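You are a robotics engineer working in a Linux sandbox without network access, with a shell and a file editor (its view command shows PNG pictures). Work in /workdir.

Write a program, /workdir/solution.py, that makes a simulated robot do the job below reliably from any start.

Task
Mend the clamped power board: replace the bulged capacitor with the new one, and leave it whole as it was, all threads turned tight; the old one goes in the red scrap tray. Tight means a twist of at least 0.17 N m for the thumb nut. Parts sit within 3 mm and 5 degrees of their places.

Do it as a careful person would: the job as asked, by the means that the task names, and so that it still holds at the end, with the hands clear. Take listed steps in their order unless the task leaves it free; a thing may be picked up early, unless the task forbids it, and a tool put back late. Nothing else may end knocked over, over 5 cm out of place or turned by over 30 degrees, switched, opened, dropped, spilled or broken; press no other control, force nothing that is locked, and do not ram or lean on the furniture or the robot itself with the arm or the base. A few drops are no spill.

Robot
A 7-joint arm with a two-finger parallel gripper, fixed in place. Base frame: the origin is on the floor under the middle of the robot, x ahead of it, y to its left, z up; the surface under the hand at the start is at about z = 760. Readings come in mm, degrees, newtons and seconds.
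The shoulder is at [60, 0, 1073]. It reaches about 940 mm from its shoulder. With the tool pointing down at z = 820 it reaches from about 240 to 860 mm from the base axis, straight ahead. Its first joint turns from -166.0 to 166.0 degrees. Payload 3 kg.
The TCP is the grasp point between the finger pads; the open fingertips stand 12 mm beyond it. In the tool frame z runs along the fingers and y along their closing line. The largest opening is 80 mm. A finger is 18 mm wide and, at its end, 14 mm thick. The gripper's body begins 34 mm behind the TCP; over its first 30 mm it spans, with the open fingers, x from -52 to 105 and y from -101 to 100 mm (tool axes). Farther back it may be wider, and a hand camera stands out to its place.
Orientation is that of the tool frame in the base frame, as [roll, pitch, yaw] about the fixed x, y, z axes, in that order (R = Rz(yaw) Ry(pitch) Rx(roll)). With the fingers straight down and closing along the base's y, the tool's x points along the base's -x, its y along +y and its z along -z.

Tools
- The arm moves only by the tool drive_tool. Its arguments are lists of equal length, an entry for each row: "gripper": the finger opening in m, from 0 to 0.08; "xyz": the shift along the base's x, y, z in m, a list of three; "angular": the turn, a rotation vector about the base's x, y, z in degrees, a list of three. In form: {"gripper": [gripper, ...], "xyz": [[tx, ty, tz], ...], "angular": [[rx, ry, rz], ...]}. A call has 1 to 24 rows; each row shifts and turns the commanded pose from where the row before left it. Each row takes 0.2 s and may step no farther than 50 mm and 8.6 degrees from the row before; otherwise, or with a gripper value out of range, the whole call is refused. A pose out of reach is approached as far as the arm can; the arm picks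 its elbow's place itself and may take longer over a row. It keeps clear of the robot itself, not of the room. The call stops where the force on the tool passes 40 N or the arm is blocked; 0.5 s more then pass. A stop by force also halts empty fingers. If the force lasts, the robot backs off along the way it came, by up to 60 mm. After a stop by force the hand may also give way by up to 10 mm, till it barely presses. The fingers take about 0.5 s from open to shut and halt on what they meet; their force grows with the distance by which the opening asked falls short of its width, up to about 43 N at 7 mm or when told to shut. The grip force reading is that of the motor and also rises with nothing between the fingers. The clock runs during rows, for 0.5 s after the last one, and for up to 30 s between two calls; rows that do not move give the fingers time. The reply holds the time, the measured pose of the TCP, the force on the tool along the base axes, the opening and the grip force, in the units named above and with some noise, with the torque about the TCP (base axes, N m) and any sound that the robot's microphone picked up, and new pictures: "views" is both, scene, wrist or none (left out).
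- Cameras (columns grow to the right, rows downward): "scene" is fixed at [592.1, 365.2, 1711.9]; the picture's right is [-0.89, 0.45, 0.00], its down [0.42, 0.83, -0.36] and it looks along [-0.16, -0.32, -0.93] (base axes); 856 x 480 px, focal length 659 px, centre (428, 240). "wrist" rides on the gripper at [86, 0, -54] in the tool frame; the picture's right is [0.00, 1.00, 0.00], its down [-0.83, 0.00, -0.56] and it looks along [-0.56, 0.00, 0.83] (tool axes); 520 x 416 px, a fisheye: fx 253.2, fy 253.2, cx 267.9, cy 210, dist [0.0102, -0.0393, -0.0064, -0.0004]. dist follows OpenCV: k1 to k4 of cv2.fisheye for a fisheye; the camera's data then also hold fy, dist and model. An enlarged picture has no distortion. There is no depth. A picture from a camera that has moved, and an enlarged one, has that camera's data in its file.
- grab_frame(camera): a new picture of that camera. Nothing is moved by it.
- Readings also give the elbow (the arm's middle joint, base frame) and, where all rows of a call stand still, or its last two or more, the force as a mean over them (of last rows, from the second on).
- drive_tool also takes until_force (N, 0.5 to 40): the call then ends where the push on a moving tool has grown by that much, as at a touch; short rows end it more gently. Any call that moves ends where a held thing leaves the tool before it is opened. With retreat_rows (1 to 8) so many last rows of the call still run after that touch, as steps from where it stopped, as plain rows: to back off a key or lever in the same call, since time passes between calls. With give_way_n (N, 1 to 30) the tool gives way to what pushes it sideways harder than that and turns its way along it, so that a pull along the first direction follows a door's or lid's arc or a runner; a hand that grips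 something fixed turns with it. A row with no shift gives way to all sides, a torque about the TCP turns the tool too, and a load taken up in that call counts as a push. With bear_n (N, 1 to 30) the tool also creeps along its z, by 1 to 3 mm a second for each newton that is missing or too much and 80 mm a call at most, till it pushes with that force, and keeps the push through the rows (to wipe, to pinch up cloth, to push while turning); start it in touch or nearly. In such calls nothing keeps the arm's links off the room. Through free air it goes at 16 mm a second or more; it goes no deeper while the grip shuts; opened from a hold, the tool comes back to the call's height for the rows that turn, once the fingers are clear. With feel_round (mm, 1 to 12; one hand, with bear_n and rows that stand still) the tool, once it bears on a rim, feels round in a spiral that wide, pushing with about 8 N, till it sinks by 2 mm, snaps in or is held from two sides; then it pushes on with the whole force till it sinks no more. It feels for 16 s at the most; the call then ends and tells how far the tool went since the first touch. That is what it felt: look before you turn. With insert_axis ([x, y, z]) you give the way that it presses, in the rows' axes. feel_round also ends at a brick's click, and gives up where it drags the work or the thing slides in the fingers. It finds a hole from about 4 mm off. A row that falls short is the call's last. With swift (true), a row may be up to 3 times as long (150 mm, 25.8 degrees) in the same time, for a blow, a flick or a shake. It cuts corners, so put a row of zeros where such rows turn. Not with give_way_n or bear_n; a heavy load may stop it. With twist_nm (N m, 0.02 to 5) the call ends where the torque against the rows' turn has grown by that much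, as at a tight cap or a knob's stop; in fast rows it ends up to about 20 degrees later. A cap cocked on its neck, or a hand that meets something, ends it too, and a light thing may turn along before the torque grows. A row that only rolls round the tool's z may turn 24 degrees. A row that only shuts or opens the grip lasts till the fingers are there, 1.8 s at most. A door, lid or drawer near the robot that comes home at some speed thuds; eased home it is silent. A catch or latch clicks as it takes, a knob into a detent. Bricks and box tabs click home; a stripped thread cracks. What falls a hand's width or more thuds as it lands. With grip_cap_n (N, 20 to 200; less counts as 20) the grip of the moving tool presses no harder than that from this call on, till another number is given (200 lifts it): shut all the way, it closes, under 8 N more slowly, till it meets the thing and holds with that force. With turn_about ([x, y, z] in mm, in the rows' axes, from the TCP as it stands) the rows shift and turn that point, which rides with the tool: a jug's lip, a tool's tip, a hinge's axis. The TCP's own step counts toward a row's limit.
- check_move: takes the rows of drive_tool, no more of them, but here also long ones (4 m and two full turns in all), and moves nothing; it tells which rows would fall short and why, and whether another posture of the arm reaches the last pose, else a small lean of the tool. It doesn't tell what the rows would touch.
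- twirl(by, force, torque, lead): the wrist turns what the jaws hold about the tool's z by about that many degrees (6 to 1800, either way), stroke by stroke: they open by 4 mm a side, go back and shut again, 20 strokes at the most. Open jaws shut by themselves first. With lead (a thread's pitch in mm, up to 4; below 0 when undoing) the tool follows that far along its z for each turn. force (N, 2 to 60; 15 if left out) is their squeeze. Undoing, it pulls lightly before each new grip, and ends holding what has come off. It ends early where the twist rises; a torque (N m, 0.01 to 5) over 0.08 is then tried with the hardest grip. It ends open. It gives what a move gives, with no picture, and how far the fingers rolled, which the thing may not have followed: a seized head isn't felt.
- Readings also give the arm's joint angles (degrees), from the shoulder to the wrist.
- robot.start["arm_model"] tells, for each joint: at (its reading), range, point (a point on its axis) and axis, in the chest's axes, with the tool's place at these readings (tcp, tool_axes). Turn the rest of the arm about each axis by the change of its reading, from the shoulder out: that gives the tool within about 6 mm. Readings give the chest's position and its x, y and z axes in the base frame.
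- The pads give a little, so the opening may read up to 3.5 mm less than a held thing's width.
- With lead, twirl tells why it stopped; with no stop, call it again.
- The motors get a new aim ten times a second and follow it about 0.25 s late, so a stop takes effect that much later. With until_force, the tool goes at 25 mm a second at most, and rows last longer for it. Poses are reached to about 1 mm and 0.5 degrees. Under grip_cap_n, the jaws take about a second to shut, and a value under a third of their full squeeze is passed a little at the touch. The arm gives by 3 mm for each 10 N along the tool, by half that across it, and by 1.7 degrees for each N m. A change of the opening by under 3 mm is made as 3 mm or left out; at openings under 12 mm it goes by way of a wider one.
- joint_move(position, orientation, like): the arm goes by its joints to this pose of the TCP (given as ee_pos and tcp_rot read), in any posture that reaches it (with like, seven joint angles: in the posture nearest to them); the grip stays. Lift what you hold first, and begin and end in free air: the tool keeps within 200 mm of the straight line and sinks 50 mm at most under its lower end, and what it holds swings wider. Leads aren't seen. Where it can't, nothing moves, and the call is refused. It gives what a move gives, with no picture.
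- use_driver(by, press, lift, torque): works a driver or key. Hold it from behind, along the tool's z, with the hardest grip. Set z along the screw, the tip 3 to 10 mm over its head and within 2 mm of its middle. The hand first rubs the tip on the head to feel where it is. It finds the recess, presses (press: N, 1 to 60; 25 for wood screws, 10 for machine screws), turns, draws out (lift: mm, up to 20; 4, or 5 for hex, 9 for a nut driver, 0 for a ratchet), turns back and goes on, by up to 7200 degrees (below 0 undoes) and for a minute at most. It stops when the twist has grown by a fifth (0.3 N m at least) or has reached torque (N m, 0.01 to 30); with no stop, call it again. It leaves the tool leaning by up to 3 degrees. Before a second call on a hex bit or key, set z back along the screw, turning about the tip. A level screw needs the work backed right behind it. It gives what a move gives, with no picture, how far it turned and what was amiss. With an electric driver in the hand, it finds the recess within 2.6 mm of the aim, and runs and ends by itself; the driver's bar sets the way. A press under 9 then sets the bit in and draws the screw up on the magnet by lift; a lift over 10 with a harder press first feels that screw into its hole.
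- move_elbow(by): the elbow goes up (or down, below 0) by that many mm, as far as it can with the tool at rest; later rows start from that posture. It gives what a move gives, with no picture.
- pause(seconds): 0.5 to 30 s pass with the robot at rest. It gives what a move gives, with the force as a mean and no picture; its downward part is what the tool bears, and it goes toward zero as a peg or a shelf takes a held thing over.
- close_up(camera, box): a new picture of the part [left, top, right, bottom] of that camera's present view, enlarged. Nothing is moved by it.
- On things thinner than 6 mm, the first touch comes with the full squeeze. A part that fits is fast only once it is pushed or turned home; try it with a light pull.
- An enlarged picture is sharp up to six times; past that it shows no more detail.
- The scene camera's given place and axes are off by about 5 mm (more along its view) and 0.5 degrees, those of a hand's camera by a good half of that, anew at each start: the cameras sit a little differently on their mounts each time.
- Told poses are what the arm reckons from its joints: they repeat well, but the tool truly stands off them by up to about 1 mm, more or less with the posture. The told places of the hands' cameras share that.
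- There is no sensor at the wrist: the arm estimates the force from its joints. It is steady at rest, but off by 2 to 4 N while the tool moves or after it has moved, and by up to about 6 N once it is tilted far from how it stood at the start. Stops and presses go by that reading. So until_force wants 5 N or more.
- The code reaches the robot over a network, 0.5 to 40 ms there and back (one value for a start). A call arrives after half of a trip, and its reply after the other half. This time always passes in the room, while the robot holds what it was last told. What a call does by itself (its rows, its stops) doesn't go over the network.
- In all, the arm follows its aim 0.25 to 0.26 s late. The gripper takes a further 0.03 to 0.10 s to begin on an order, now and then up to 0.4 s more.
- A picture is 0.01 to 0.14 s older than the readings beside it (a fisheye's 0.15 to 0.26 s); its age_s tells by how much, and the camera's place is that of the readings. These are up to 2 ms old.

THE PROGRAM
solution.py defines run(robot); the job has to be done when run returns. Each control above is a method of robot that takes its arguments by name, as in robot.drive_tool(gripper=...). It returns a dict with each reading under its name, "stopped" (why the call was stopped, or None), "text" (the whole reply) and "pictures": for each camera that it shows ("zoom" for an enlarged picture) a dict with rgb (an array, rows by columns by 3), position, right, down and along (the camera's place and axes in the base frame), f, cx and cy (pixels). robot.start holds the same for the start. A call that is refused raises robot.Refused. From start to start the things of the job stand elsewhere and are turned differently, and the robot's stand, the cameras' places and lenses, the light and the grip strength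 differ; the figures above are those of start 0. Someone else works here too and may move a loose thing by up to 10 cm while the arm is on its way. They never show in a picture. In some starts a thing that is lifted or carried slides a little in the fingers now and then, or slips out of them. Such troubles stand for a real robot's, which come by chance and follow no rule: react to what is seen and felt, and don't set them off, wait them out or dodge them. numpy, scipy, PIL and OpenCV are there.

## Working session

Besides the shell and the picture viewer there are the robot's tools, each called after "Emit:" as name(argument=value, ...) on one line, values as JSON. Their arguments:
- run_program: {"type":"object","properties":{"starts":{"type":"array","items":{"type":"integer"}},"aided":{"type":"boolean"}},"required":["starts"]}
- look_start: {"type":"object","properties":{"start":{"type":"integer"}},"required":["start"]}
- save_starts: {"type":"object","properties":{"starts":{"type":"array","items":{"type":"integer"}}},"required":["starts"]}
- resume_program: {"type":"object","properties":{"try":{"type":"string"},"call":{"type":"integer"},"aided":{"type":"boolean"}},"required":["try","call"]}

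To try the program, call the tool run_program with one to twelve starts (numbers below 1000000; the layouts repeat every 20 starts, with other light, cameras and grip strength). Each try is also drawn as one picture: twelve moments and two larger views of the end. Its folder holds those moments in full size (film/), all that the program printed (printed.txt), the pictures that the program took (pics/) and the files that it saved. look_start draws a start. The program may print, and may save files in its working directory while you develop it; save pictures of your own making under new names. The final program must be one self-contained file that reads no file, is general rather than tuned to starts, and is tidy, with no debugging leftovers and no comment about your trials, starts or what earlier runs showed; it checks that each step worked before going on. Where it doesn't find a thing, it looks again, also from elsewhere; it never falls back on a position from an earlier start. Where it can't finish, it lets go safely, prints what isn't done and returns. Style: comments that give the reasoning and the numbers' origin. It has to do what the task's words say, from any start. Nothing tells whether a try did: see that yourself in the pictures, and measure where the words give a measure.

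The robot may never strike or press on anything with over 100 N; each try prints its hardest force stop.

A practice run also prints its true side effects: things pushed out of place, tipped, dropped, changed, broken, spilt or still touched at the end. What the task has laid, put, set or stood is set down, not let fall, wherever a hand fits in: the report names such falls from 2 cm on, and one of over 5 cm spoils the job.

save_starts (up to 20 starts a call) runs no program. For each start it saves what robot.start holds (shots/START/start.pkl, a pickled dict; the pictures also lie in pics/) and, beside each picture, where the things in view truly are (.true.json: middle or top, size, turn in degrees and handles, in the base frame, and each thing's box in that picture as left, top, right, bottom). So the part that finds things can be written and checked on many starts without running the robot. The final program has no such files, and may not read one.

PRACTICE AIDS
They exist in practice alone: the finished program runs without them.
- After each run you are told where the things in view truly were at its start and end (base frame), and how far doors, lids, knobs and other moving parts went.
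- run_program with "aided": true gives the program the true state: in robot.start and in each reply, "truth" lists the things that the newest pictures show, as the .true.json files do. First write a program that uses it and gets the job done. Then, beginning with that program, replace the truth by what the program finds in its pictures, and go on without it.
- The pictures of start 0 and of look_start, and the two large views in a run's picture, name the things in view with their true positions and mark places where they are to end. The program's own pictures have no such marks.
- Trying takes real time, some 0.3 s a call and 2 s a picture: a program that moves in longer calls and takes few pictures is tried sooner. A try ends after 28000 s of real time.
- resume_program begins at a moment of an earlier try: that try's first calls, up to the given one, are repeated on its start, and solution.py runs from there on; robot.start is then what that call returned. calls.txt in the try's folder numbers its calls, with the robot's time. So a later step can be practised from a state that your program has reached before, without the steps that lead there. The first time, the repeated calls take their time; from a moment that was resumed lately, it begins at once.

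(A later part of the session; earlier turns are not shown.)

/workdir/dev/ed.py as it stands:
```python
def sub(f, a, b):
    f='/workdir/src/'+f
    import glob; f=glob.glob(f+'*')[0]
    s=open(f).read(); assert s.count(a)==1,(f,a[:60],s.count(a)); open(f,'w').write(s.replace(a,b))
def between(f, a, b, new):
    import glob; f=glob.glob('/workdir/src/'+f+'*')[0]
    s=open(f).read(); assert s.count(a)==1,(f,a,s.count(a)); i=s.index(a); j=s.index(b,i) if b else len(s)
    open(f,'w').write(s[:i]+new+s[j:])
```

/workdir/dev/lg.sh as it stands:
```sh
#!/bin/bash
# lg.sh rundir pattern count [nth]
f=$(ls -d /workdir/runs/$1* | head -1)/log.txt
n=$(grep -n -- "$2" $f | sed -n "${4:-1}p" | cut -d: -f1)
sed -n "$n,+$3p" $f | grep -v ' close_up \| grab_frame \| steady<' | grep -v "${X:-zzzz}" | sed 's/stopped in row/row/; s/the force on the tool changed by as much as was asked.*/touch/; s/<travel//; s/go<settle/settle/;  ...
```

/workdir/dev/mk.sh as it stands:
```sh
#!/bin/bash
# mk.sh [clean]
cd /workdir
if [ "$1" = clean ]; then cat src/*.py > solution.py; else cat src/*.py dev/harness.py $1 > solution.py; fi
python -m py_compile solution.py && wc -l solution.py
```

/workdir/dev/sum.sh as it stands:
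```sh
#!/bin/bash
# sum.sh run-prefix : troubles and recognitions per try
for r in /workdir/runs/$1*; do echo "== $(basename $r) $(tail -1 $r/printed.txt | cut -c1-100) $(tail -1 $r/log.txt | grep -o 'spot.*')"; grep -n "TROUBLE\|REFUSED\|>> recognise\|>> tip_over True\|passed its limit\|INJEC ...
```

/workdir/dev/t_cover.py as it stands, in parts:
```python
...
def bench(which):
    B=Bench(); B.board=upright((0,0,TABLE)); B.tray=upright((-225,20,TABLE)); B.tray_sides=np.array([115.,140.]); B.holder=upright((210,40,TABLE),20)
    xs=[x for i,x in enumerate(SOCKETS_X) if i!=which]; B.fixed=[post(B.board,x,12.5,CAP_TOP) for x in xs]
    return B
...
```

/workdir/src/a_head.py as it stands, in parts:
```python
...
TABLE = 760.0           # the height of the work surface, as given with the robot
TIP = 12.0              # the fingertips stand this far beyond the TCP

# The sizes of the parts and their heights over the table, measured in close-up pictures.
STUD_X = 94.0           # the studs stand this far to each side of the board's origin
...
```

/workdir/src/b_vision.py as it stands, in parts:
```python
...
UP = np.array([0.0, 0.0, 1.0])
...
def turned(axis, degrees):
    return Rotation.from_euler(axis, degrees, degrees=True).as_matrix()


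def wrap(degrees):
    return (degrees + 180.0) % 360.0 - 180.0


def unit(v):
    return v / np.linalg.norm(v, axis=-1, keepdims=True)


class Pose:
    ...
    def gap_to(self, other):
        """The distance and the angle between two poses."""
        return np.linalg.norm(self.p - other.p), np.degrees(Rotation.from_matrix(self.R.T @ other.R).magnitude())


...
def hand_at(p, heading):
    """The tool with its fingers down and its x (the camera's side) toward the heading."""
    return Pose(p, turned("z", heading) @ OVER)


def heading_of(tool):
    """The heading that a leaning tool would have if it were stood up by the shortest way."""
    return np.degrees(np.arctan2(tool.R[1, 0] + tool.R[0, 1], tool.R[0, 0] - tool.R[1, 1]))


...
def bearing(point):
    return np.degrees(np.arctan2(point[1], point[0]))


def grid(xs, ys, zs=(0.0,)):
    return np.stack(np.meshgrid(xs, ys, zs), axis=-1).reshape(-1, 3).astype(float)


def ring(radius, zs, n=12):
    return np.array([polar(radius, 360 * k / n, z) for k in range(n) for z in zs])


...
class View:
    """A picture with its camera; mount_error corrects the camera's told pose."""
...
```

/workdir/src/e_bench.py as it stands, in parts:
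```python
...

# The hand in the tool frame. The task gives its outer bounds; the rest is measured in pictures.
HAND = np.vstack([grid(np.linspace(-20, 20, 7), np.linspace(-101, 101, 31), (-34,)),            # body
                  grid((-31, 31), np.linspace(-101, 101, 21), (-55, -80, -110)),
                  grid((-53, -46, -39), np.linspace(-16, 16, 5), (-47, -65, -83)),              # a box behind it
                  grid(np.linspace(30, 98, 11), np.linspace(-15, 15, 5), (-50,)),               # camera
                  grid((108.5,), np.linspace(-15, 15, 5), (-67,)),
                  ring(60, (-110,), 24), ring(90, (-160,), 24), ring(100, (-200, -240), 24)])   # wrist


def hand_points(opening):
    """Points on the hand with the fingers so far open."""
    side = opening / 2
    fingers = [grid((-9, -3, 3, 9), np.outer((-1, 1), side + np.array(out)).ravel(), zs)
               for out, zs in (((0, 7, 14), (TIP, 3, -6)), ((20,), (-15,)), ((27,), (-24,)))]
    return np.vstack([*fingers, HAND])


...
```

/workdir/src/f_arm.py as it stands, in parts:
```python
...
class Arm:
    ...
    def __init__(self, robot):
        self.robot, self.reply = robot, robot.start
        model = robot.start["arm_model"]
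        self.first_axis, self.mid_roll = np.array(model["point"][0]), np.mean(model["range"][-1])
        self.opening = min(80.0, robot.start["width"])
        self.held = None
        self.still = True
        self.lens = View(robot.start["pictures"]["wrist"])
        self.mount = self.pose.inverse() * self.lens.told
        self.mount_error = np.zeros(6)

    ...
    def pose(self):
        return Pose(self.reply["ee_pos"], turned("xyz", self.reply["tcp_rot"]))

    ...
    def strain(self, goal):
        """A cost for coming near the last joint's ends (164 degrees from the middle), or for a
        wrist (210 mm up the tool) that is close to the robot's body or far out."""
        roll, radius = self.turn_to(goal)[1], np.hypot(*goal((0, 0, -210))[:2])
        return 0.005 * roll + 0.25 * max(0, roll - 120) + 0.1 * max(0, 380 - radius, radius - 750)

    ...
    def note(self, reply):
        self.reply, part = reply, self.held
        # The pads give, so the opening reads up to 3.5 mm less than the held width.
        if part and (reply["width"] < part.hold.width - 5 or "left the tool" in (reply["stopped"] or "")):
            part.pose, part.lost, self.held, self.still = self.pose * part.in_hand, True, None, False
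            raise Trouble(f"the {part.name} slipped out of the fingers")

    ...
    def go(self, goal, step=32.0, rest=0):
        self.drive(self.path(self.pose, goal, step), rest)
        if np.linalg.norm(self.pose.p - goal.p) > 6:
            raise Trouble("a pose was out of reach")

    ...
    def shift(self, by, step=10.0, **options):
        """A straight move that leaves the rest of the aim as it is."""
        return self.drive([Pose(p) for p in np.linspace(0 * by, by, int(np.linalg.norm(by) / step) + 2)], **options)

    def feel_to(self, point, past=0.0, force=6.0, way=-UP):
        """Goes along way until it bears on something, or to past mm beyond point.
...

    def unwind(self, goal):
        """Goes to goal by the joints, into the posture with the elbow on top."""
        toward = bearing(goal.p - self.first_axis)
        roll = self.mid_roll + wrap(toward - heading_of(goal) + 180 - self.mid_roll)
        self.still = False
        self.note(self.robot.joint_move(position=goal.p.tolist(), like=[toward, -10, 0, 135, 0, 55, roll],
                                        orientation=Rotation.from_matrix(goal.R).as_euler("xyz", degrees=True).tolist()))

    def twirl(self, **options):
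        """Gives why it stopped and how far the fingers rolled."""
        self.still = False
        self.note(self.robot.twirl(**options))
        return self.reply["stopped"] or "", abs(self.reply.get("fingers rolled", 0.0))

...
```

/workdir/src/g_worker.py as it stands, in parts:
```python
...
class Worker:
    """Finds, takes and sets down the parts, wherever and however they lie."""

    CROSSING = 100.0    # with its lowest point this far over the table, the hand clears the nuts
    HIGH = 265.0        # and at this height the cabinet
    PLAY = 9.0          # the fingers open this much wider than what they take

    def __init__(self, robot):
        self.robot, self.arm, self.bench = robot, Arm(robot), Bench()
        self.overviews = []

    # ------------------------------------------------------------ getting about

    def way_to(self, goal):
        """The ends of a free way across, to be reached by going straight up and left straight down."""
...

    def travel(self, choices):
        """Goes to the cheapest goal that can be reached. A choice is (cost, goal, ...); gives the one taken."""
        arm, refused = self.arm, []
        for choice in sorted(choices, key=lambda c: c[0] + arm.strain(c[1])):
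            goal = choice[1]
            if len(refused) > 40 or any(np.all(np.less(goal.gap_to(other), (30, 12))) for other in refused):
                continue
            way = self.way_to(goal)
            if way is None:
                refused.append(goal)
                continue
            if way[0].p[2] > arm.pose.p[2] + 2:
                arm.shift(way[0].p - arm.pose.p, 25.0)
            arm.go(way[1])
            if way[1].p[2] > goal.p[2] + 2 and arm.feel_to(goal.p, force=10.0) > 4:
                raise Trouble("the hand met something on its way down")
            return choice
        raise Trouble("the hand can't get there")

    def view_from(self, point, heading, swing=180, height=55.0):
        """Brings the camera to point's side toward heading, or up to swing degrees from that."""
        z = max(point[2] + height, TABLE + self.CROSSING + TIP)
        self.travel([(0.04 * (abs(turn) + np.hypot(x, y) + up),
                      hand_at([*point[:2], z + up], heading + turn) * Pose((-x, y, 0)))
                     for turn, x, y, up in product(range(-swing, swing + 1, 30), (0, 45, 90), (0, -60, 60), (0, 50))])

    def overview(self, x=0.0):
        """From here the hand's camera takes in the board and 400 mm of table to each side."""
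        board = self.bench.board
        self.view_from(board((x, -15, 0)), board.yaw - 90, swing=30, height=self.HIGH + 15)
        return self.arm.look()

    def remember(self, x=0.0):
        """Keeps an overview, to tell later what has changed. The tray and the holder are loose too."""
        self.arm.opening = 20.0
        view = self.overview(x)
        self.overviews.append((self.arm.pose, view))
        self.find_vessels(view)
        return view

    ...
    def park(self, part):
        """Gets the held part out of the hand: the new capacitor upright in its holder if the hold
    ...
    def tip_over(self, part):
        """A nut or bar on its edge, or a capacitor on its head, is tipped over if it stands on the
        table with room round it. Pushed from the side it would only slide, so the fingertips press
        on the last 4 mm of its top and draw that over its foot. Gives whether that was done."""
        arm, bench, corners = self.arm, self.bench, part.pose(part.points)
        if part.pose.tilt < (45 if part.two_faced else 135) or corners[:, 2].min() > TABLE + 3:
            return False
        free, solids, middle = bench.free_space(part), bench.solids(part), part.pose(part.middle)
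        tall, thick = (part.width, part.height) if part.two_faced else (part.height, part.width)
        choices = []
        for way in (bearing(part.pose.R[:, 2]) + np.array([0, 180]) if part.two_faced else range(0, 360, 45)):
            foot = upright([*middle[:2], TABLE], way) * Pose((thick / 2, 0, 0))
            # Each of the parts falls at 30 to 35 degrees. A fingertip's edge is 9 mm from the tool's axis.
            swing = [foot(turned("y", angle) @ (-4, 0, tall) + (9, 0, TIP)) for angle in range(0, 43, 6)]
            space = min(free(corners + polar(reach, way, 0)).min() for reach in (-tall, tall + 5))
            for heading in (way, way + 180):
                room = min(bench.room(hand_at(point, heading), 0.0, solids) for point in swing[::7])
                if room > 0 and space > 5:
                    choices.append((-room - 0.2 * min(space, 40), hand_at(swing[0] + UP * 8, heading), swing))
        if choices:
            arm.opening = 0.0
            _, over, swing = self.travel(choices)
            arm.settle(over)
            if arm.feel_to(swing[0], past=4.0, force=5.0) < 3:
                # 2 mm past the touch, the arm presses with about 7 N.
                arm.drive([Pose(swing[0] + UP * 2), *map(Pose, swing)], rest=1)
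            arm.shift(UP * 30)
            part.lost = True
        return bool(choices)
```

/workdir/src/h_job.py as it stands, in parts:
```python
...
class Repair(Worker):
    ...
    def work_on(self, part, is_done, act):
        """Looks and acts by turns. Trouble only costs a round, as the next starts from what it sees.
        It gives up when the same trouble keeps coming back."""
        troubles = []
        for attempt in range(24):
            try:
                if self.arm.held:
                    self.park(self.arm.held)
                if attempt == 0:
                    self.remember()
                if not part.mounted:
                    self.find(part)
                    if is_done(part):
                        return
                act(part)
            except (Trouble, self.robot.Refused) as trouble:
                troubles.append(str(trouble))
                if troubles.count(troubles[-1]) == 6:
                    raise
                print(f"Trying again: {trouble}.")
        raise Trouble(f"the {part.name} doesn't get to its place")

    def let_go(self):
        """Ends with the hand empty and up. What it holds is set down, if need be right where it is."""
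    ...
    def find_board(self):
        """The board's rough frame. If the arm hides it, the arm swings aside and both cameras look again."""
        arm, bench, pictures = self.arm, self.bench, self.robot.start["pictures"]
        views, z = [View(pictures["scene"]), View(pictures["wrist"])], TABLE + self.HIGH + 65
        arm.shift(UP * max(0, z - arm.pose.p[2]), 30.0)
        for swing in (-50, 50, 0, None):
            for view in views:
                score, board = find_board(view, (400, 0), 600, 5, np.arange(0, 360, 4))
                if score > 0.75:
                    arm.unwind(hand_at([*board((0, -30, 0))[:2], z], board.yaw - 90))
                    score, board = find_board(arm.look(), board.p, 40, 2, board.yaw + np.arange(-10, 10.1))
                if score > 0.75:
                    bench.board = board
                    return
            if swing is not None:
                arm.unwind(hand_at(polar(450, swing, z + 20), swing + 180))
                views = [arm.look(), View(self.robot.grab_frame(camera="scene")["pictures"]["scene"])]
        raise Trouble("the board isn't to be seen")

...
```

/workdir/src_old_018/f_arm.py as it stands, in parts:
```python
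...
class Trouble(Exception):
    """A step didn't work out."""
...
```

View /workdir/dev/t.png

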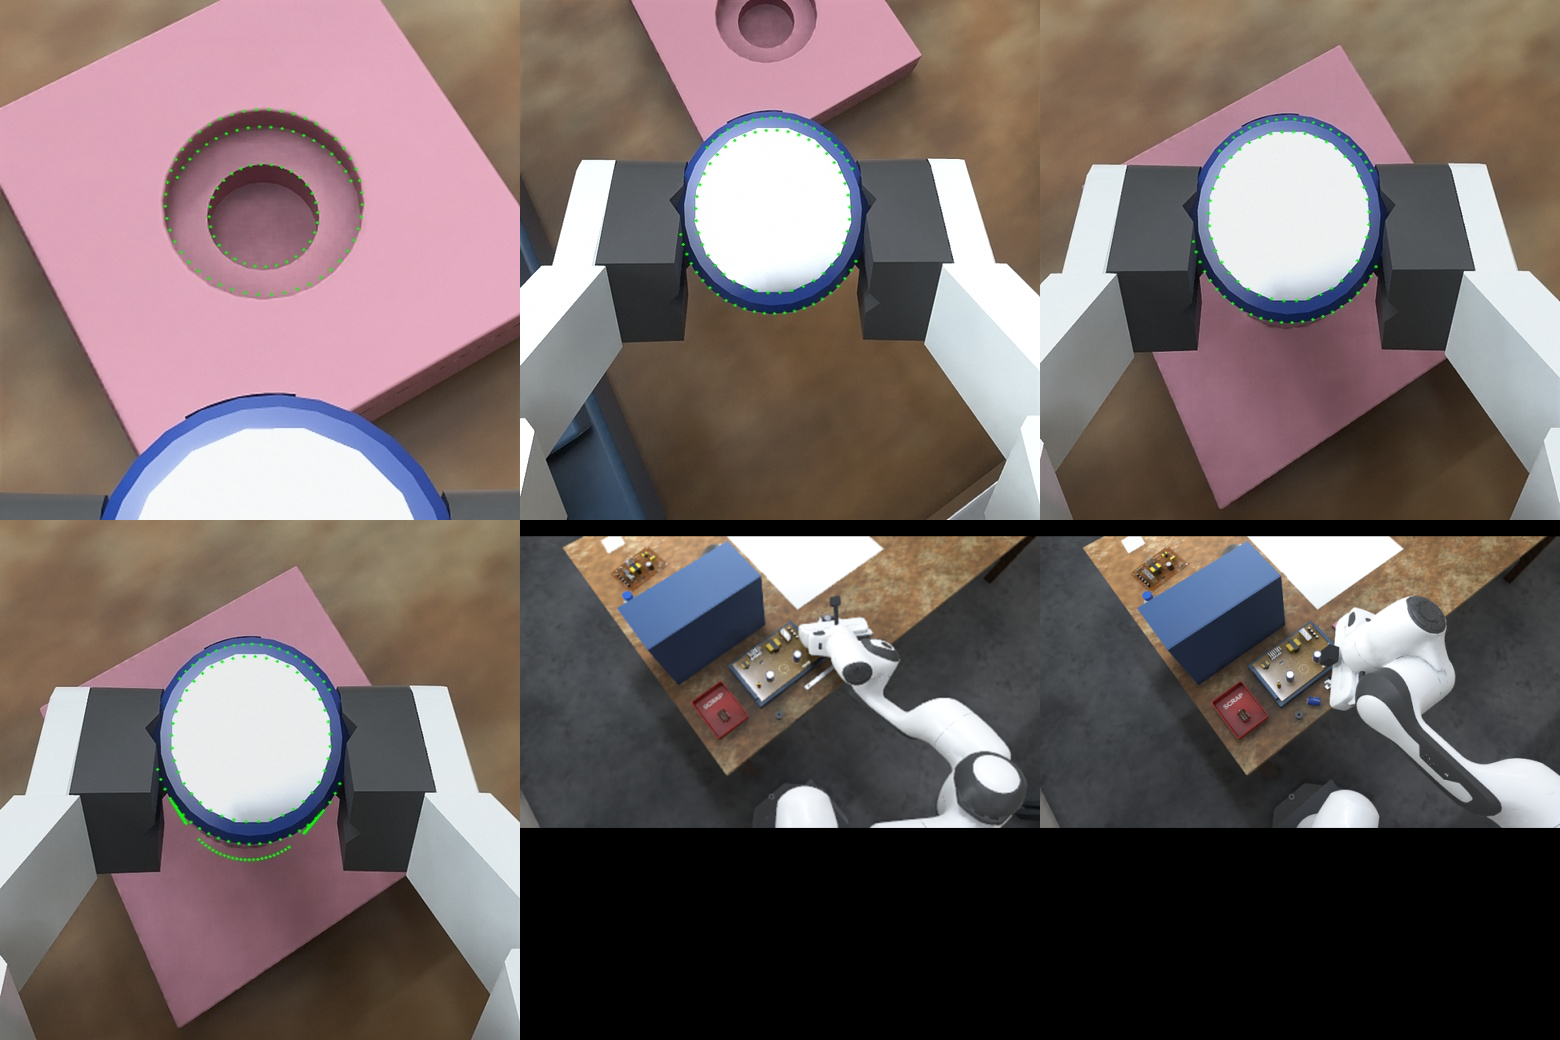

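```bash
cd /workdir && N=6 dev/sum.sh 037_start16; X="CHECK" W=170 dev/lg.sh 037_start16 "recognise new cap" 60 | head -24; grep -c CHECK runs/037_start16/log.txt; W=200 dev/lg.sh 037_start16 "recognise new cap" 60 | grep CHECK | cut -c1-150 | head -5
```

```text
== 037_start16 Stopped: the capacitor's stripe isn't to be seen. Not done: fit the new capacitor; put the bar back; spot (180.0 -95.0 8.0|0.0 r0.0 p0.0) cpu 119.397920495
127:INJECT drop thumb nut (-139.3 -96.1 53.7|-135.0 r-0.1 p-0.4) w 0.0
128:!!! TROUBLE the thumb nut slipped out of the fingers
141:    >> recognise thumb nut at (-139.2 -96.0 13.8|-135.0 r0.0 p0.0) -> (-138.3 -96.8 13.6|105.0 r-0.1 p0.1) cpu 4.9
223:    >> recognise bulged capacitor at (-225.0 22.8 40.8|0.1 r0.0 p0.0) -> (-224.5 -27.7 14.9|tilt 92 z->-89.6 x->89.8) cpu 8.7
251:INJECT drop new capacitor (251.7 81.6 105.8|-173.2 r0.1 p0.0) w 0.0
252:!!! TROUBLE the new capacitor slipped out of the fingers
    >> recognise new capacitor at (251.7 81.6 40.8|6.7 r0.0 p0.0) -> None cpu 11.5
227 t640 go<places_to_search<find (-0.3 -15.6 279.8|-90.2 r0.6 p0.2) F [2.0, -2.9, 1.9] w 20.1 0.1 q7 -27.7  
228 t641 settle<places_to_search<find (0.3 -14.6 281.2|-89.5 r0.0 p0.0) F [0.4, -0.6, 0.6] w 20.1 0.1 q7 -28.5  
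229 t642 settle<places_to_search<find (-0.3 -15.0 280.1|-90.0 r0.5 p0.2) F [2.0, -2.8, 1.4] w 20.1 0.1 q7 -27.8  
232 t646 go<view_from<face<recognise<find (196.6 45.6 111.8|0.2 r-0.3 p0.3) F [0.8, -2.0, 2.0] w 60.1 0.0 q7 -123.3  
236 t654 go<view_from<recognise<find (161.6 60.9 112.4|50.3 r-0.0 p-0.0) F [2.1, -3.2, 1.5] w 60.1 0.1 q7 -166.7  
240 t659 go<view_from<recognise<find (218.9 52.8 111.8|-50.3 r0.2 p-0.2) F [1.4, -1.6, 1.9] w 60.1 0.0 q7 -78.1  
      FIT  cap_shape [234, 238, 242] (268.1 85.5 19.3|tilt 74 z->97.9 x->95.3) d [ 0.71  1.17 -2.18] hand [  5.76  58.25 -92.91] 0.39 {'disc': 0.02, 'foot': 0.46, 'rim': 
    >> recognise new capacitor at (287.1 105.9 40.8|45.0 r0.0 p0.0) -> None cpu 10.7
244 t666 go<view_from<face<recognise<find (91.5 61.3 111.7|-90.1 r-0.2 p0.1) F [0.4, -2.1, 2.2] w 60.1 0.1 q7 -32.4  
248 t677 go<view_from<recognise<find (112.9 50.4 111.2|20.4 r0.0 p0.0) F [1.5, -1.1, 1.6] w 60.1 0.1 q7 -135.6  
252 t684 go<view_from<recognise<find (166.8 6.2 112.3|-170.0 r-0.2 p-0.0) F [1.6, -2.2, 0.5] w 60.1 0.1 q7 32.5  
      FIT  cap_shape [246, 250, 254] (176.9 62.2 10.8|tilt 93 z->-14.3 x->164.5) d [-0.02 -0.03  0.09] hand [ -19.85  -53.23 -101.46] 0.79 {'foot': 0.9, 'rim': 0.68, 'sid
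    >> recognise new capacitor at (151.4 60.7 40.8|45.0 r0.0 p0.0) -> (176.9 62.2 10.8|tilt 93 z->-14.3 x->164.5) cpu 11.4
    >> find new capacitor (176.9 62.2 12.3|tilt 93 z->-14.3 x->165.7) mid [157.1   67.29  13.29] cpu 34.4
    >> tip_over False cpu 0.0
256 t695 go<take<fetch<plug_in (160.1 66.6 112.2|-14.5 r0.1 p2.5) F [1.1, -2.3, 1.3] w 40.0 0.1 q7 -107.9  
257 t698 feel<take<fetch<plug_in (159.7 66.5 49.5|-14.7 r0.1 p2.5) F [-0.5, -1.6, 0.9] w 40.0 0.0 q7 -107.3  
      FIT  cap_shape [259] (176.4 62.4 12.2|tilt 93 z->-13.7 x->165.7) d [-0.26 -0.97 -0.06] hand [ 18.89   0.28 -36.48] 0.53 {'disc': 0.5, 'foot': 0.04, 'rim': 0.64, 'si
      FIT  cap_shape [259] (176.4 62.4 12.2|tilt 93 z->-13.7 x->165.7) d [-0.26 -0.97 -0.06] hand [ 18.89   0.28 -36.48] 0.53 {'disc': 0.5, 'foot': 0.04, 'rim': 0.64, 'si
260 t702 settle<take<fetch<plug_in (158.0 67.5 46.3|-13.7 r0.2 p3.2) F [1.9, -1.3, 0.6] w 34.0 0.0 q7 -108.5  
261 t703 settle<take<fetch<plug_in (158.7 66.8 46.2|-13.7 r-0.2 p2.9) F [1.3, -2.9, 0.7] w 34.0 0.0 q7 -108.3  
262 t704 settle<take<fetch<plug_in (157.7 66.4 46.1|-13.7 r0.1 p2.5) F [1.7, -1.2, 2.6] w 34.0 0.1 q7 -108.0  
263 t707 feel<take<fetch<plug_in (157.2 67.6 17.9|-13.7 r0.1 p2.5) F [1.9, 0.1, 1.2] w 34.0 0.1 q7 -107.9  
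13
```

```bash
cd /workdir && grep -n ">> \|TROUBLE" runs/037_start16/log.txt | sed -n '/find new capacitor (176.9/,$p' | cut -c1-150 | head -24; X="CHECK" W=150 dev/lg.sh 037_start16 "find_stripe" 1 2 >/dev/null; awk '/find_stripe/ && NR>330' runs/037_start16/log.txt | grep -v "steady" | head -22 | cut -c1-130
```

```text
293:    >> find new capacitor (176.9 62.2 12.3|tilt 93 z->-14.3 x->165.7) mid [157.1   67.29  13.29] cpu 34.4
294:    >> tip_over False cpu 0.0
309:    >> take new capacitor moving w25.0 tool [ -5.    0.  -20.5] [  0. -90.   0.] cpu 1.8
322:    >> park new capacitor(261.0 -35.2 13.5|tilt 90 z->-89.8 x->42.1) cpu 3.0
328:    >> find new capacitor (261.7 -34.6 13.3|tilt 90 z->-90.1 x->89.9) mid [261.75 -14.06  13.32] cpu 0.2
329:    >> tip_over False cpu 0.0
343:    >> take new capacitor raising w25.0 tool [-6.5   0.   -6.75] [  0. -60.   0.] cpu 0.9
358:    >> check_hold off nominal 1.9 mm 0.6 deg cpu 1.7
364:    >> check_hold off nominal 1.7 mm 0.5 deg cpu 0.1
378:    >> park new capacitor(251.5 81.7 44.6|105.2 r-0.1 p-0.1) cpu 2.3
424:!!! TROUBLE the capacitor's stripe isn't to be seen
457:!!! TROUBLE the capacitor's stripe isn't to be seen
490:!!! TROUBLE the capacitor's stripe isn't to be seen
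523:!!! TROUBLE the capacitor's stripe isn't to be seen
556:!!! TROUBLE the capacitor's stripe isn't to be seen
589:!!! TROUBLE the capacitor's stripe isn't to be seen
328 t792 go<travel<view_from<find_stripe<find (199.4 51.2 112.9|-60.2 r0.3 p-0.2) F [1.6, -1.7, 2.8] w 59.5 0.0 q7 -56.8  
330 close_up look_at<find_stripe<find
332 t796 go<travel<view_from<find_stripe<find (162.7 23.0 112.4|0.7 r-0.1 p-0.1) F [1.3, -1.7, 1.2] w 59.5 0.0 q7 -110.1  
334 close_up look_at<find_stripe<find
336 t803 go<travel<view_from<find_stripe<find (252.3 21.1 111.8|179.7 r-0.2 p0.3) F [2.2, -1.3, 0.7] w 59.5 0.1 q7 49.8  
338 close_up look_at<find_stripe<find
340 t810 go<travel<view_from<find_stripe<find (177.4 31.7 111.7|6.0 r0.2 p-0.0) F [2.2, -1.3, 2.2] w 59.5 0.0 q7 -116.3  
341 t812 go<travel<view_from<find_stripe<find (155.7 34.7 111.9|60.1 r0.1 p0.1) F [2.5, -2.8, 1.6] w 59.5 0.1 q7 -165.1  
343 close_up look_at<find_stripe<find
345 t819 go<travel<view_from<find_stripe<find (249.2 79.8 112.5|-127.1 r-0.1 p-0.1) F [0.2, -2.5, 1.9] w 59.5 0.1 q7 0.9  
346 t820 go<travel<view_from<find_stripe<find (252.4 82.1 111.2|-134.8 r-0.1 p-0.2) F [-0.1, -3.0, 2.8] w 59.5 0.0 q7 7.8  
348 close_up look_at<find_stripe<find
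350 t825 go<travel<view_from<find_stripe<find (210.3 40.0 111.8|-44.8 r0.3 p0.1) F [0.7, -3.4, 0.8] w 59.5 0.1 q7 -72.2  
352 close_up look_at<find_stripe<find
354 t828 go<travel<view_from<find_stripe<find (180.9 1.3 111.5|15.2 r-0.1 p-0.0) F [1.5, -1.0, 0.5] w 59.5 0.1 q7 -125.5  
356 close_up look_at<find_stripe<find
358 t836 go<travel<view_from<find_stripe<find (231.6 21.8 111.4|-171.9 r-0.2 p-0.2) F [2.0, -1.3, 2.0] w 59.5 0.0 q7 43.3  
359 t837 go<travel<view_from<find_stripe<find (237.5 24.7 111.6|164.8 r-0.3 p-0.3) F [1.1, -2.0, 1.9] w 59.5 0.0 q7 64.4  
361 close_up look_at<find_stripe<find
368 t848 go<travel<view_from<find_stripe<find (199.8 51.9 110.6|-60.3 r0.2 p0.0) F [1.3, -1.8, 2.1] w 59.5 0.1 q7 -56.9  
370 close_up look_at<find_stripe<find
372 t852 go<travel<view_from<find_stripe<find (161.5 22.0 112.7|0.3 r-0.1 p-0.3) F [2.3, -3.4, 1.8] w 59.5 0.0 q7 -109.5  
```

```bash
cd /workdir && cp -r src src_old_045 && python - <<'E'
exec(open('dev/ed.py').read())
sub('f_','''        self.first_axis, self.mid_roll = np.array(model["point"][0]), np.mean(model["range"][-1])
''','''        self.shoulder = np.add(robot.start["chest position"], model["point"][0])
        self.mid_roll = np.mean(model["range"][-1])
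''')
s=open('src/f_arm.py').read().replace('self.first_axis','self.shoulder'); open('src/f_arm.py','w').write(s)
between('f_','    def unwind(','    def twirl(','''    def keep_elbow_up(self):
        """Turns of the hand make the elbow drift aside, which brings the forearm down toward tall things."""
        for _ in range(2):
            aside = unit(np.cross(UP, self.pose((0, 0, -WRIST)) - self.shoulder))
            if abs((self.reply["elbow"] - self.shoulder) @ aside) > 60:
                self.still = False
                self.note(self.robot.move_elbow(by=300))

    def unwind(self, goal):
        """Goes to goal by the joints, into the usual posture with the elbow on top.
        If there is no such way, it goes straight there. Both ends have to be in free air."""
        toward = bearing(goal.p - self.shoulder)
        roll = self.mid_roll + wrap(toward - heading_of(goal) + 180 - self.mid_roll)
        angles = Rotation.from_matrix(goal.R).as_euler("xyz", degrees=True)
        self.still = False
        try:
            self.note(self.robot.joint_move(position=goal.p.tolist(), orientation=angles.tolist(),
                                            like=[toward, -10, 0, 135, 0, 55, roll]))
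        except self.robot.Refused:
            self.go(goal)

''')
sub('f_','''wrist (210 mm up the tool) that is close''','''wrist that is close''')
sub('f_','goal((0, 0, -210))','goal((0, 0, -WRIST))')
sub('a_','''TIP = 12.0              # the fingertips stand this far beyond the TCP
''','''TIP = 12.0              # the fingertips stand this far beyond the TCP
WRIST = 210.0           # and the wrist joint this far behind it
''')
between('e_','# The hand in the tool frame.','def hand_points','''# The hand in the tool frame. The task gives its outer bounds; the rest is measured in pictures.
# The points lie so close together that a stud can't pass between them.
HAND = np.vstack([grid(np.linspace(-20, 20, 6), np.linspace(-101, 101, 25), (-34,)),                 # body
                  *(grid((-x, x), np.linspace(-101, 101, 25), (z,))
                    for z, x in zip(range(-42, -111, -8), (24, 28, *[31] * 7))),
                  grid((-53, -46, -39), np.linspace(-16, 16, 5), range(-47, -84, -9)),               # a box behind it
                  grid(np.linspace(30, 98, 11), np.linspace(-15, 15, 5), (-50,)),                    # camera
                  grid((108.5,), np.linspace(-15, 15, 5), (-58, -67)),
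                  *(ring(min(100, -6 - 0.6 * z), (z,), 40) for z in range(-110, -241, -13))])        # wrist


''')
sub('g_','''        self.overviews = []
''','''        self.overviews = []
        self.goal, self.shunned = None, []
''')
between('g_','    def travel(','    def view_from(','''    def travel(self, choices):
        """Goes to the cheapest goal that can be reached. A choice is (cost, goal, ...); gives the one taken.
        Goals like those at which there was trouble cost more, so that a new try goes another way."""
        arm, refused = self.arm, []

        def likes(goal, others):
            return sum(np.all(np.less(goal.gap_to(other), (30, 12))) for other in others)

        arm.keep_elbow_up()
        for choice in sorted(choices, key=lambda c: c[0] + arm.strain(c[1]) + 5 * likes(c[1], self.shunned)):
            self.goal = goal = choice[1]
            if len(refused) > 40 or likes(goal, refused):
                continue
            way = self.way_to(goal)
            if way is None:
                refused.append(goal)
                continue
            if way[0].p[2] > arm.pose.p[2] + 2:
                arm.shift(way[0].p - arm.pose.p, 25.0)
            arm.go(way[1])
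            arm.keep_elbow_up()
            if way[1].p[2] > goal.p[2] + 2 and arm.feel_to(goal.p, force=10.0) > 4:
                raise Trouble("the hand met something on its way down")
            return choice
        raise Trouble("the hand can't get there")

    def stand_clear(self):
        """Lifts the hand over everything, and takes up the usual posture in front of the board."""
        arm, board = self.arm, self.bench.board
        arm.shift(UP * max(0, TABLE + self.FREE - arm.pose.p[2]), 25.0)
        arm.unwind(hand_at(board((0, -30, self.FREE)), board.yaw - 90))

''')
sub('g_','''    HIGH = 265.0        # and at this height the cabinet
''','''    HIGH = 265.0        # and at this height the cabinet
    FREE = 330.0        # a move by the joints may sink by 50 mm, so it is made this high
''')
sub('g_','''(0.04 * (abs(turn) + np.hypot(x, y) + up),''','''(0.04 * (abs(turn) + up) + 0.12 * np.hypot(x, y),''')
sub('g_','''        self.arm.opening = 20.0
        view = self.overview(x)
''','''        self.arm.opening = 20.0
        view = self.overview(x)
''')
sub('g_','''on the last 4 mm of its top and draw''','''on the edge of its top and draw''')
sub('g_','''            swing = [foot(turned("y", angle) @ (-4, 0, tall) + (9, 0, TIP)) for angle in range(0, 43, 6)]
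''','''            # With the touch a sixth of its height from the edge, little friction is needed at the foot.
            swing = [foot(turned("y", angle) @ (-tall / 6, 0, tall) + (9, 0, TIP)) for angle in range(0, 43, 6)]
''')
sub('h_','''                if self.arm.held:
                    self.park(self.arm.held)
                if attempt == 0:
                    self.remember()
''','''                if awkward:
                    self.stand_clear()
                awkward = False
                if self.arm.held:
                    self.park(self.arm.held)
                if attempt == 0:
                    self.remember()
''')
sub('h_','''        troubles = []
''','''        troubles, awkward = [], True
''')
sub('h_','''                troubles.append(str(trouble))
''','''                troubles.append(str(trouble))
                self.shunned.append(self.goal)
                awkward = True
''')
sub('h_','''        views, z = [View(pictures["scene"]), View(pictures["wrist"])], TABLE + self.HIGH + 65
''','''        views, z = [View(pictures["scene"]), View(pictures["wrist"])], TABLE + self.FREE
''')
E
grep -n "first_axis" -r src dev/harness.py; cat dev/t_cover.py | head -30
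```

```text
exec(open('/workdir/dev/v.py').read())
from multiprocessing import Pool
import time
def bench(which):
    B=Bench(); B.board=upright((0,0,TABLE)); B.tray=upright((-225,20,TABLE)); B.tray_sides=np.array([115.,140.]); B.holder=upright((210,40,TABLE),20)
    xs=[x for i,x in enumerate(SOCKETS_X) if i!=which]; B.fixed=[post(B.board,x,12.5,CAP_TOP) for x in xs]
    return B
def one(seed):
    rng=np.random.default_rng(seed); kind=sys.argv[1]; B=bench(rng.integers(3))
    part={'cap':B.old,'nut':B.nuts[0],'rim':B.nuts[0],'bar':B.bar}[kind]; part.home=upright((0,0,TABLE+66))
    if kind in('nut','rim'):
        B.fixed=[post(B.board,x,12.5,CAP_TOP) for x in SOCKETS_X]; B.bar.pose=B.board*Pose((0,0,BAR_TOP))
    S=B.solids(part)
    dense=part.points if not part.round else np.vstack([ring(part.width/2,np.linspace(0,-part.height,5),16),part.points])
    while True:
        x,y=rng.uniform(-112,112),rng.uniform(-38,60)
        R=turned('yz',(90 if kind in('cap','rim') else 0,rng.uniform(0,360)))
        pose=part.laid(R,np.array([x,y,TABLE+PCB_TOP+0.1]))
        if B.gaps(pose(dense),S).min()>-0.3: break
    part.pose=pose; pose=part.named_anew(pose); best=None
    for hold in sorted(part.holds(pose),key=lambda h:h.cost):
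        for play in PLAYS:
            if B.room(pose*hold.tool,hold.width+play,S)>0: return (x,y,bearing(pose.R[:,2 if part.round else 0]),1)
    return (x,y,bearing(pose.R[:,2 if part.round else 0]),0)
PLAYS=eval(sys.argv[2]); t=time.time()
with Pool(2) as p: R=np.array(p.map(one,range(120),2))
print(sys.argv[1],'share',R[:,3].mean(),'t',round(time.time()-t)); print(R[R[:,3]==0][:14,:3].round().astype(int).tolist())
```

```bash
cd /workdir && python - <<'E'
exec(open('dev/ed.py').read())
sub('h_','''                if awkward:
                    self.stand_clear()
                awkward = False
''','')
sub('h_','''        troubles, awkward = [], True
''','''        troubles = []
        self.stand_clear()
''')
sub('h_','''                self.shunned.append(self.goal)
                awkward = True
''','')
sub('h_','''                print(f"Trying again: {trouble}.")
''','''                print(f"Trying again: {trouble}.")
                self.shunned.append(self.goal)
                self.stand_clear()
''')
between('g_','    def stand_clear(','    def view_from(','''    def stand_clear(self):
        """Lifts the hand over everything, and takes up the usual posture in front of the board."""
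        arm, board = self.arm, self.bench.board
        try:
            arm.shift(UP * max(0, TABLE + self.FREE - arm.pose.p[2]), 25.0)
            arm.unwind(hand_at(board((0, -30, self.FREE)), board.yaw - 90))
        except Trouble as trouble:
            print(f"While standing clear: {trouble}.")

''')
E
python dev/t_cover.py cap '(4.0,)' | head -1; python dev/t_cover.py nut '(4.0,)' | head -1; dev/mk.sh dev/x_drop.py
```

```text
cap share 0.9333333333333333 t 65
nut share 0.9 t 389
1734 solution.py
```

Emit:
run_program(starts=[16,19,20,97,217,181], aided=true)

```text
start 16: the program ran to its end; ended at 1867 s after 638 calls; force stops 0; side effects: none; picture: runs/047_start16/film.png
truly, at the start (base frame, mm): hold-down bar middle [622.0, 170.0, 830.0], turned -45.0 degrees; new capacitor middle [857.0, 50.0, 785.0], turned -38.0 degrees; thumb nut middle [556.0, 236.0, 841.0], turned -45.0 degrees; thumb nut middle [689.0, 103.0, 841.0], turned -45.0 degrees; bulged capacitor middle [622.0, 170.0, 806.0], turned -45.0 degrees; scrap top [477.0, 343.0, 764.0], turned -45.0 degrees
truly, at the end (base frame, mm): hold-down bar middle [623.0, 169.0, 830.0], turned -45.0 degrees; new capacitor middle [622.0, 170.0, 806.0], turned -45.0 degrees; thumb nut middle [556.0, 236.0, 841.0], turned 64.0 degrees; thumb nut middle [689.0, 103.0, 841.0], turned 153.0 degrees; bulged capacitor middle [460.0, 329.0, 776.0], turned -45.0 degrees; scrap top [478.0, 343.0, 764.0], turned -45.0 degrees; red scrap tray middle [478.0, 343.0, 775.0], turned -45.0 degrees; small parts cabinet middle [718.0, 421.0, 884.0], turned 135.0 degrees
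Trying again: the thumb nut slipped out of the fingers.
Trying again: the new capacitor slipped out of the fingers.
Trying again: the thumb nut slipped out of the fingers.
The board is mended.

start 19: the program ran to its end; ended at 1310 s after 437 calls; force stops 1, the hardest at 40 N; side effects: none; picture: runs/047_start19/film.png
truly, at the start (base frame, mm): hold-down bar middle [460.0, -270.0, 830.0], turned -90.0 degrees; new capacitor middle [496.0, -473.0, 785.0], turned -91.0 degrees; thumb nut middle [460.0, -176.0, 841.0], turned -90.0 degrees; thumb nut middle [460.0, -364.0, 841.0], turned -90.0 degrees; bulged capacitor middle [460.0, -270.0, 806.0], turned -90.0 degrees; scrap top [480.0, -45.0, 764.0], turned -90.0 degrees; red scrap tray middle [480.0, -45.0, 775.0], turned -90.0 degrees
truly, at the end (base frame, mm): hold-down bar middle [460.0, -270.0, 830.0], turned -90.0 degrees; new capacitor middle [460.0, -270.0, 806.0], turned -90.0 degrees; thumb nut middle [460.0, -176.0, 841.0], turned -110.0 degrees; thumb nut middle [460.0, -364.0, 841.0], turned -86.0 degrees; bulged capacitor middle [457.0, -46.0, 776.0], turned -90.0 degrees; scrap top [480.0, -45.0, 764.0], turned -90.0 degrees; red scrap tray middle [480.0, -45.0, 775.0], turned -90.0 degrees; small parts cabinet middle [705.0, -160.0, 884.0], turned 90.0 degrees
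Trying again: the thumb nut slipped out of the fingers.
Trying again: the bar slipped out of the fingers.
The board is mended.

start 20: the program ran to its end; ended at 1121 s after 341 calls; force stops 0; side effects: rc worn was dropped, not set down; picture: runs/047_start20/film.png
truly, at the start (base frame, mm): hold-down bar middle [552.0, 99.0, 830.0], turned -45.0 degrees; new capacitor middle [749.0, 28.0, 785.0], turned -72.0 degrees; thumb nut middle [485.0, 165.0, 841.0], turned -45.0 degrees; thumb nut middle [618.0, 33.0, 841.0], turned -45.0 degrees; bulged capacitor middle [552.0, 99.0, 806.0], turned -45.0 degrees; scrap top [407.0, 272.0, 764.0], turned -45.0 degrees; small drawer marked SALVAGE middle [573.0, 434.0, 967.0], slid to 0.0 (shut 0.0, open 110.0); small drawer marked FEET middle [652.0, 355.0, 967.0], slid to 0.0 (shut 0.0, open 110.0); red scrap tray middle [407.0, 272.0, 775.0], turned -45.0 degrees; small parts cabinet middle [647.0, 350.0, 884.0], turned 135.0 degrees; small drawer marked RESISTORS middle [731.0, 276.0, 967.0], slid to 0.0 (shut 0.0, open 110.0)
truly, at the end (base frame, mm): hold-down bar middle [372.0, 146.0, 764.0], turned -45.0 degrees; new capacitor middle [749.0, 28.0, 785.0], turned -72.0 degrees; thumb nut middle [496.0, 14.0, 767.0], turned -46.0 degrees; thumb nut middle [631.0, -77.0, 767.0], turned -135.0 degrees; bulged capacitor middle [449.0, 202.0, 772.0], turned -51.0 degrees; scrap top [403.0, 275.0, 764.0], turned -47.0 degrees; small drawer marked FEET middle [652.0, 355.0, 967.0], slid to 0.0 (shut 0.0, open 110.0); small drawer marked SALVAGE middle [573.0, 434.0, 967.0], slid to 0.0 (shut 0.0, open 110.0); red scrap tray middle [403.0, 275.0, 775.0], turned -47.0 degrees; small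 parts cabinet middle [647.0, 350.0, 884.0], turned 135.0 degrees; small drawer marked RESISTORS middle [731.0, 276.0, 967.0], slid to 0.0 (shut 0.0, open 110.0); capacitor holder middle [749.0, 28.0, 768.0], turned -72.0 degrees
truly, parts that move: small drawer marked SALVAGE slides from 0 (shut) to 110 (open) mm: 0 at the start, 0 to 0 on the way, 0 at the end; small drawer marked FEET slides from 0 (shut) to 110 (open) mm: 0 at the start, 0 to 0 on the way, 0 at the end; small drawer marked RESISTORS slides from 0 (shut) to 110 (open) mm: 0 at the start, 0 to 0 on the way, 0 at the end
Trying again: the bulged capacitor slipped out of the fingers.
Trying again: the bulged capacitor isn't where it was a moment ago.
Trying again: the bulged capacitor isn't where it was a moment ago.
Trying again: the bulged capacitor isn't where it was a moment ago.
Trying again: the bulged capacitor isn't where it was a moment ago.
Trying again: the bulged capacitor isn't where it was a moment ago.
Trying again: the fingers landed on something at the bulged capacitor.
Stopped: the bulged capacitor isn't where it was a moment ago. Not done: put the bulged capacitor in the tray; fit the new capacitor; put the bar back; tighten the first nut; tighten the second nut; see that the bulged capacitor is still in the tray.

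start 97: the program ran to its end; ended at 1175 s after 340 calls; force stops 0; side effects: none; picture: runs/047_start97/film.png
truly, at the start (base frame, mm): hold-down bar middle [220.0, 560.0, 830.0], turned 0.0 degrees; new capacitor middle [414.0, 483.0, 785.0], turned 5.0 degrees; thumb nut middle [126.0, 560.0, 841.0], turned 0.0 degrees; thumb nut middle [314.0, 560.0, 841.0], turned 0.0 degrees; bulged capacitor middle [220.0, 560.0, 806.0], turned 0.0 degrees; scrap top [-5.0, 580.0, 764.0], turned 0.0 degrees; red scrap tray middle [-5.0, 580.0, 775.0], turned 0.0 degrees
truly, at the end (base frame, mm): hold-down bar middle [220.0, 565.0, 830.0], turned -90.0 degrees; new capacitor middle [414.0, 483.0, 785.0], turned 5.0 degrees; thumb nut middle [199.0, 464.0, 767.0], turned 179.0 degrees; thumb nut middle [420.0, 569.0, 767.0], turned -47.0 degrees; bulged capacitor middle [220.0, 561.0, 806.0], turned 0.0 degrees; scrap top [-5.0, 580.0, 764.0], turned 0.0 degrees; capacitor holder middle [414.0, 483.0, 768.0], turned 5.0 degrees; small parts cabinet middle [110.0, 805.0, 884.0], turned 180.0 degrees; red scrap tray middle [-5.0, 580.0, 775.0], turned 0.0 degrees
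Trying again: the bar slipped out of the fingers.
Trying again: the hand can't get there.
Trying again: the hand can't get there.
Trying again: the hand can't get there.
Trying again: the hand can't get there.
Trying again: the hand can't get there.
Stopped: the hand can't get there. Not done: lift off the bar; put the bulged capacitor in the tray; fit the new capacitor; put the bar back; tighten the first nut; tighten the second nut; see that the bulged capacitor is still in the tray.
While letting go: the hand can't get there.

start 217: the program ran to its end; ended at 1516 s after 557 calls; force stops 0; side effects: none; picture: runs/047_start217/film.png
truly, at the start (base frame, mm): hold-down bar middle [220.0, 560.0, 830.0], turned 0.0 degrees; new capacitor middle [414.0, 483.0, 785.0], turned 5.0 degrees; thumb nut middle [126.0, 560.0, 841.0], turned 0.0 degrees; thumb nut middle [314.0, 560.0, 841.0], turned 0.0 degrees; bulged capacitor middle [220.0, 560.0, 806.0], turned 0.0 degrees; scrap top [-5.0, 580.0, 764.0], turned 0.0 degrees; red scrap tray middle [-5.0, 580.0, 775.0], turned 0.0 degrees
truly, at the end (base frame, mm): hold-down bar middle [220.0, 560.0, 830.0], turned 0.0 degrees; new capacitor middle [220.0, 560.0, 806.0], turned 0.0 degrees; thumb nut middle [126.0, 560.0, 841.0], turned 163.0 degrees; thumb nut middle [314.0, 560.0, 841.0], turned -45.0 degrees; bulged capacitor middle [-5.0, 588.0, 776.0], turned 169.0 degrees; scrap top [-5.0, 580.0, 764.0], turned 0.0 degrees; red scrap tray middle [-5.0, 580.0, 775.0], turned 0.0 degrees; small parts cabinet middle [110.0, 805.0, 884.0], turned 180.0 degrees
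Trying again: the bar slipped out of the fingers.
Trying again: the bulged capacitor slipped out of the fingers.
Trying again: the new capacitor slipped out of the fingers.
Trying again: the thumb nut isn't where it was a moment ago.
The board is mended.

start 181: the program ran to its end; ended at 1336 s after 484 calls; force stops 0; side effects: none; picture: runs/047_start181/film.png
truly, at the start (base frame, mm): hold-down bar middle [220.0, 410.0, 830.0], turned 0.0 degrees; new capacitor middle [476.0, 484.0, 785.0], turned 16.0 degrees; thumb nut middle [126.0, 410.0, 841.0], turned 0.0 degrees; thumb nut middle [314.0, 410.0, 841.0], turned 0.0 degrees; bulged capacitor middle [220.0, 410.0, 806.0], turned 0.0 degrees; scrap top [-5.0, 430.0, 764.0], turned 0.0 degrees; small parts cabinet middle [110.0, 655.0, 884.0], turned 180.0 degrees; red scrap tray middle [-5.0, 430.0, 775.0], turned 0.0 degrees
truly, at the end (base frame, mm): hold-down bar middle [221.0, 410.0, 830.0], turned 0.0 degrees; new capacitor middle [220.0, 410.0, 806.0], turned 0.0 degrees; thumb nut middle [126.0, 410.0, 841.0], turned 155.0 degrees; thumb nut middle [314.0, 410.0, 841.0], turned -101.0 degrees; bulged capacitor middle [-5.0, 400.0, 776.0], turned 0.0 degrees; scrap top [-5.0, 430.0, 764.0], turned 0.0 degrees; red scrap tray middle [-5.0, 430.0, 775.0], turned 0.0 degrees; small parts cabinet middle [110.0, 655.0, 884.0], turned 180.0 degrees
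Trying again: the bar slipped out of the fingers.
The board is mended.
```

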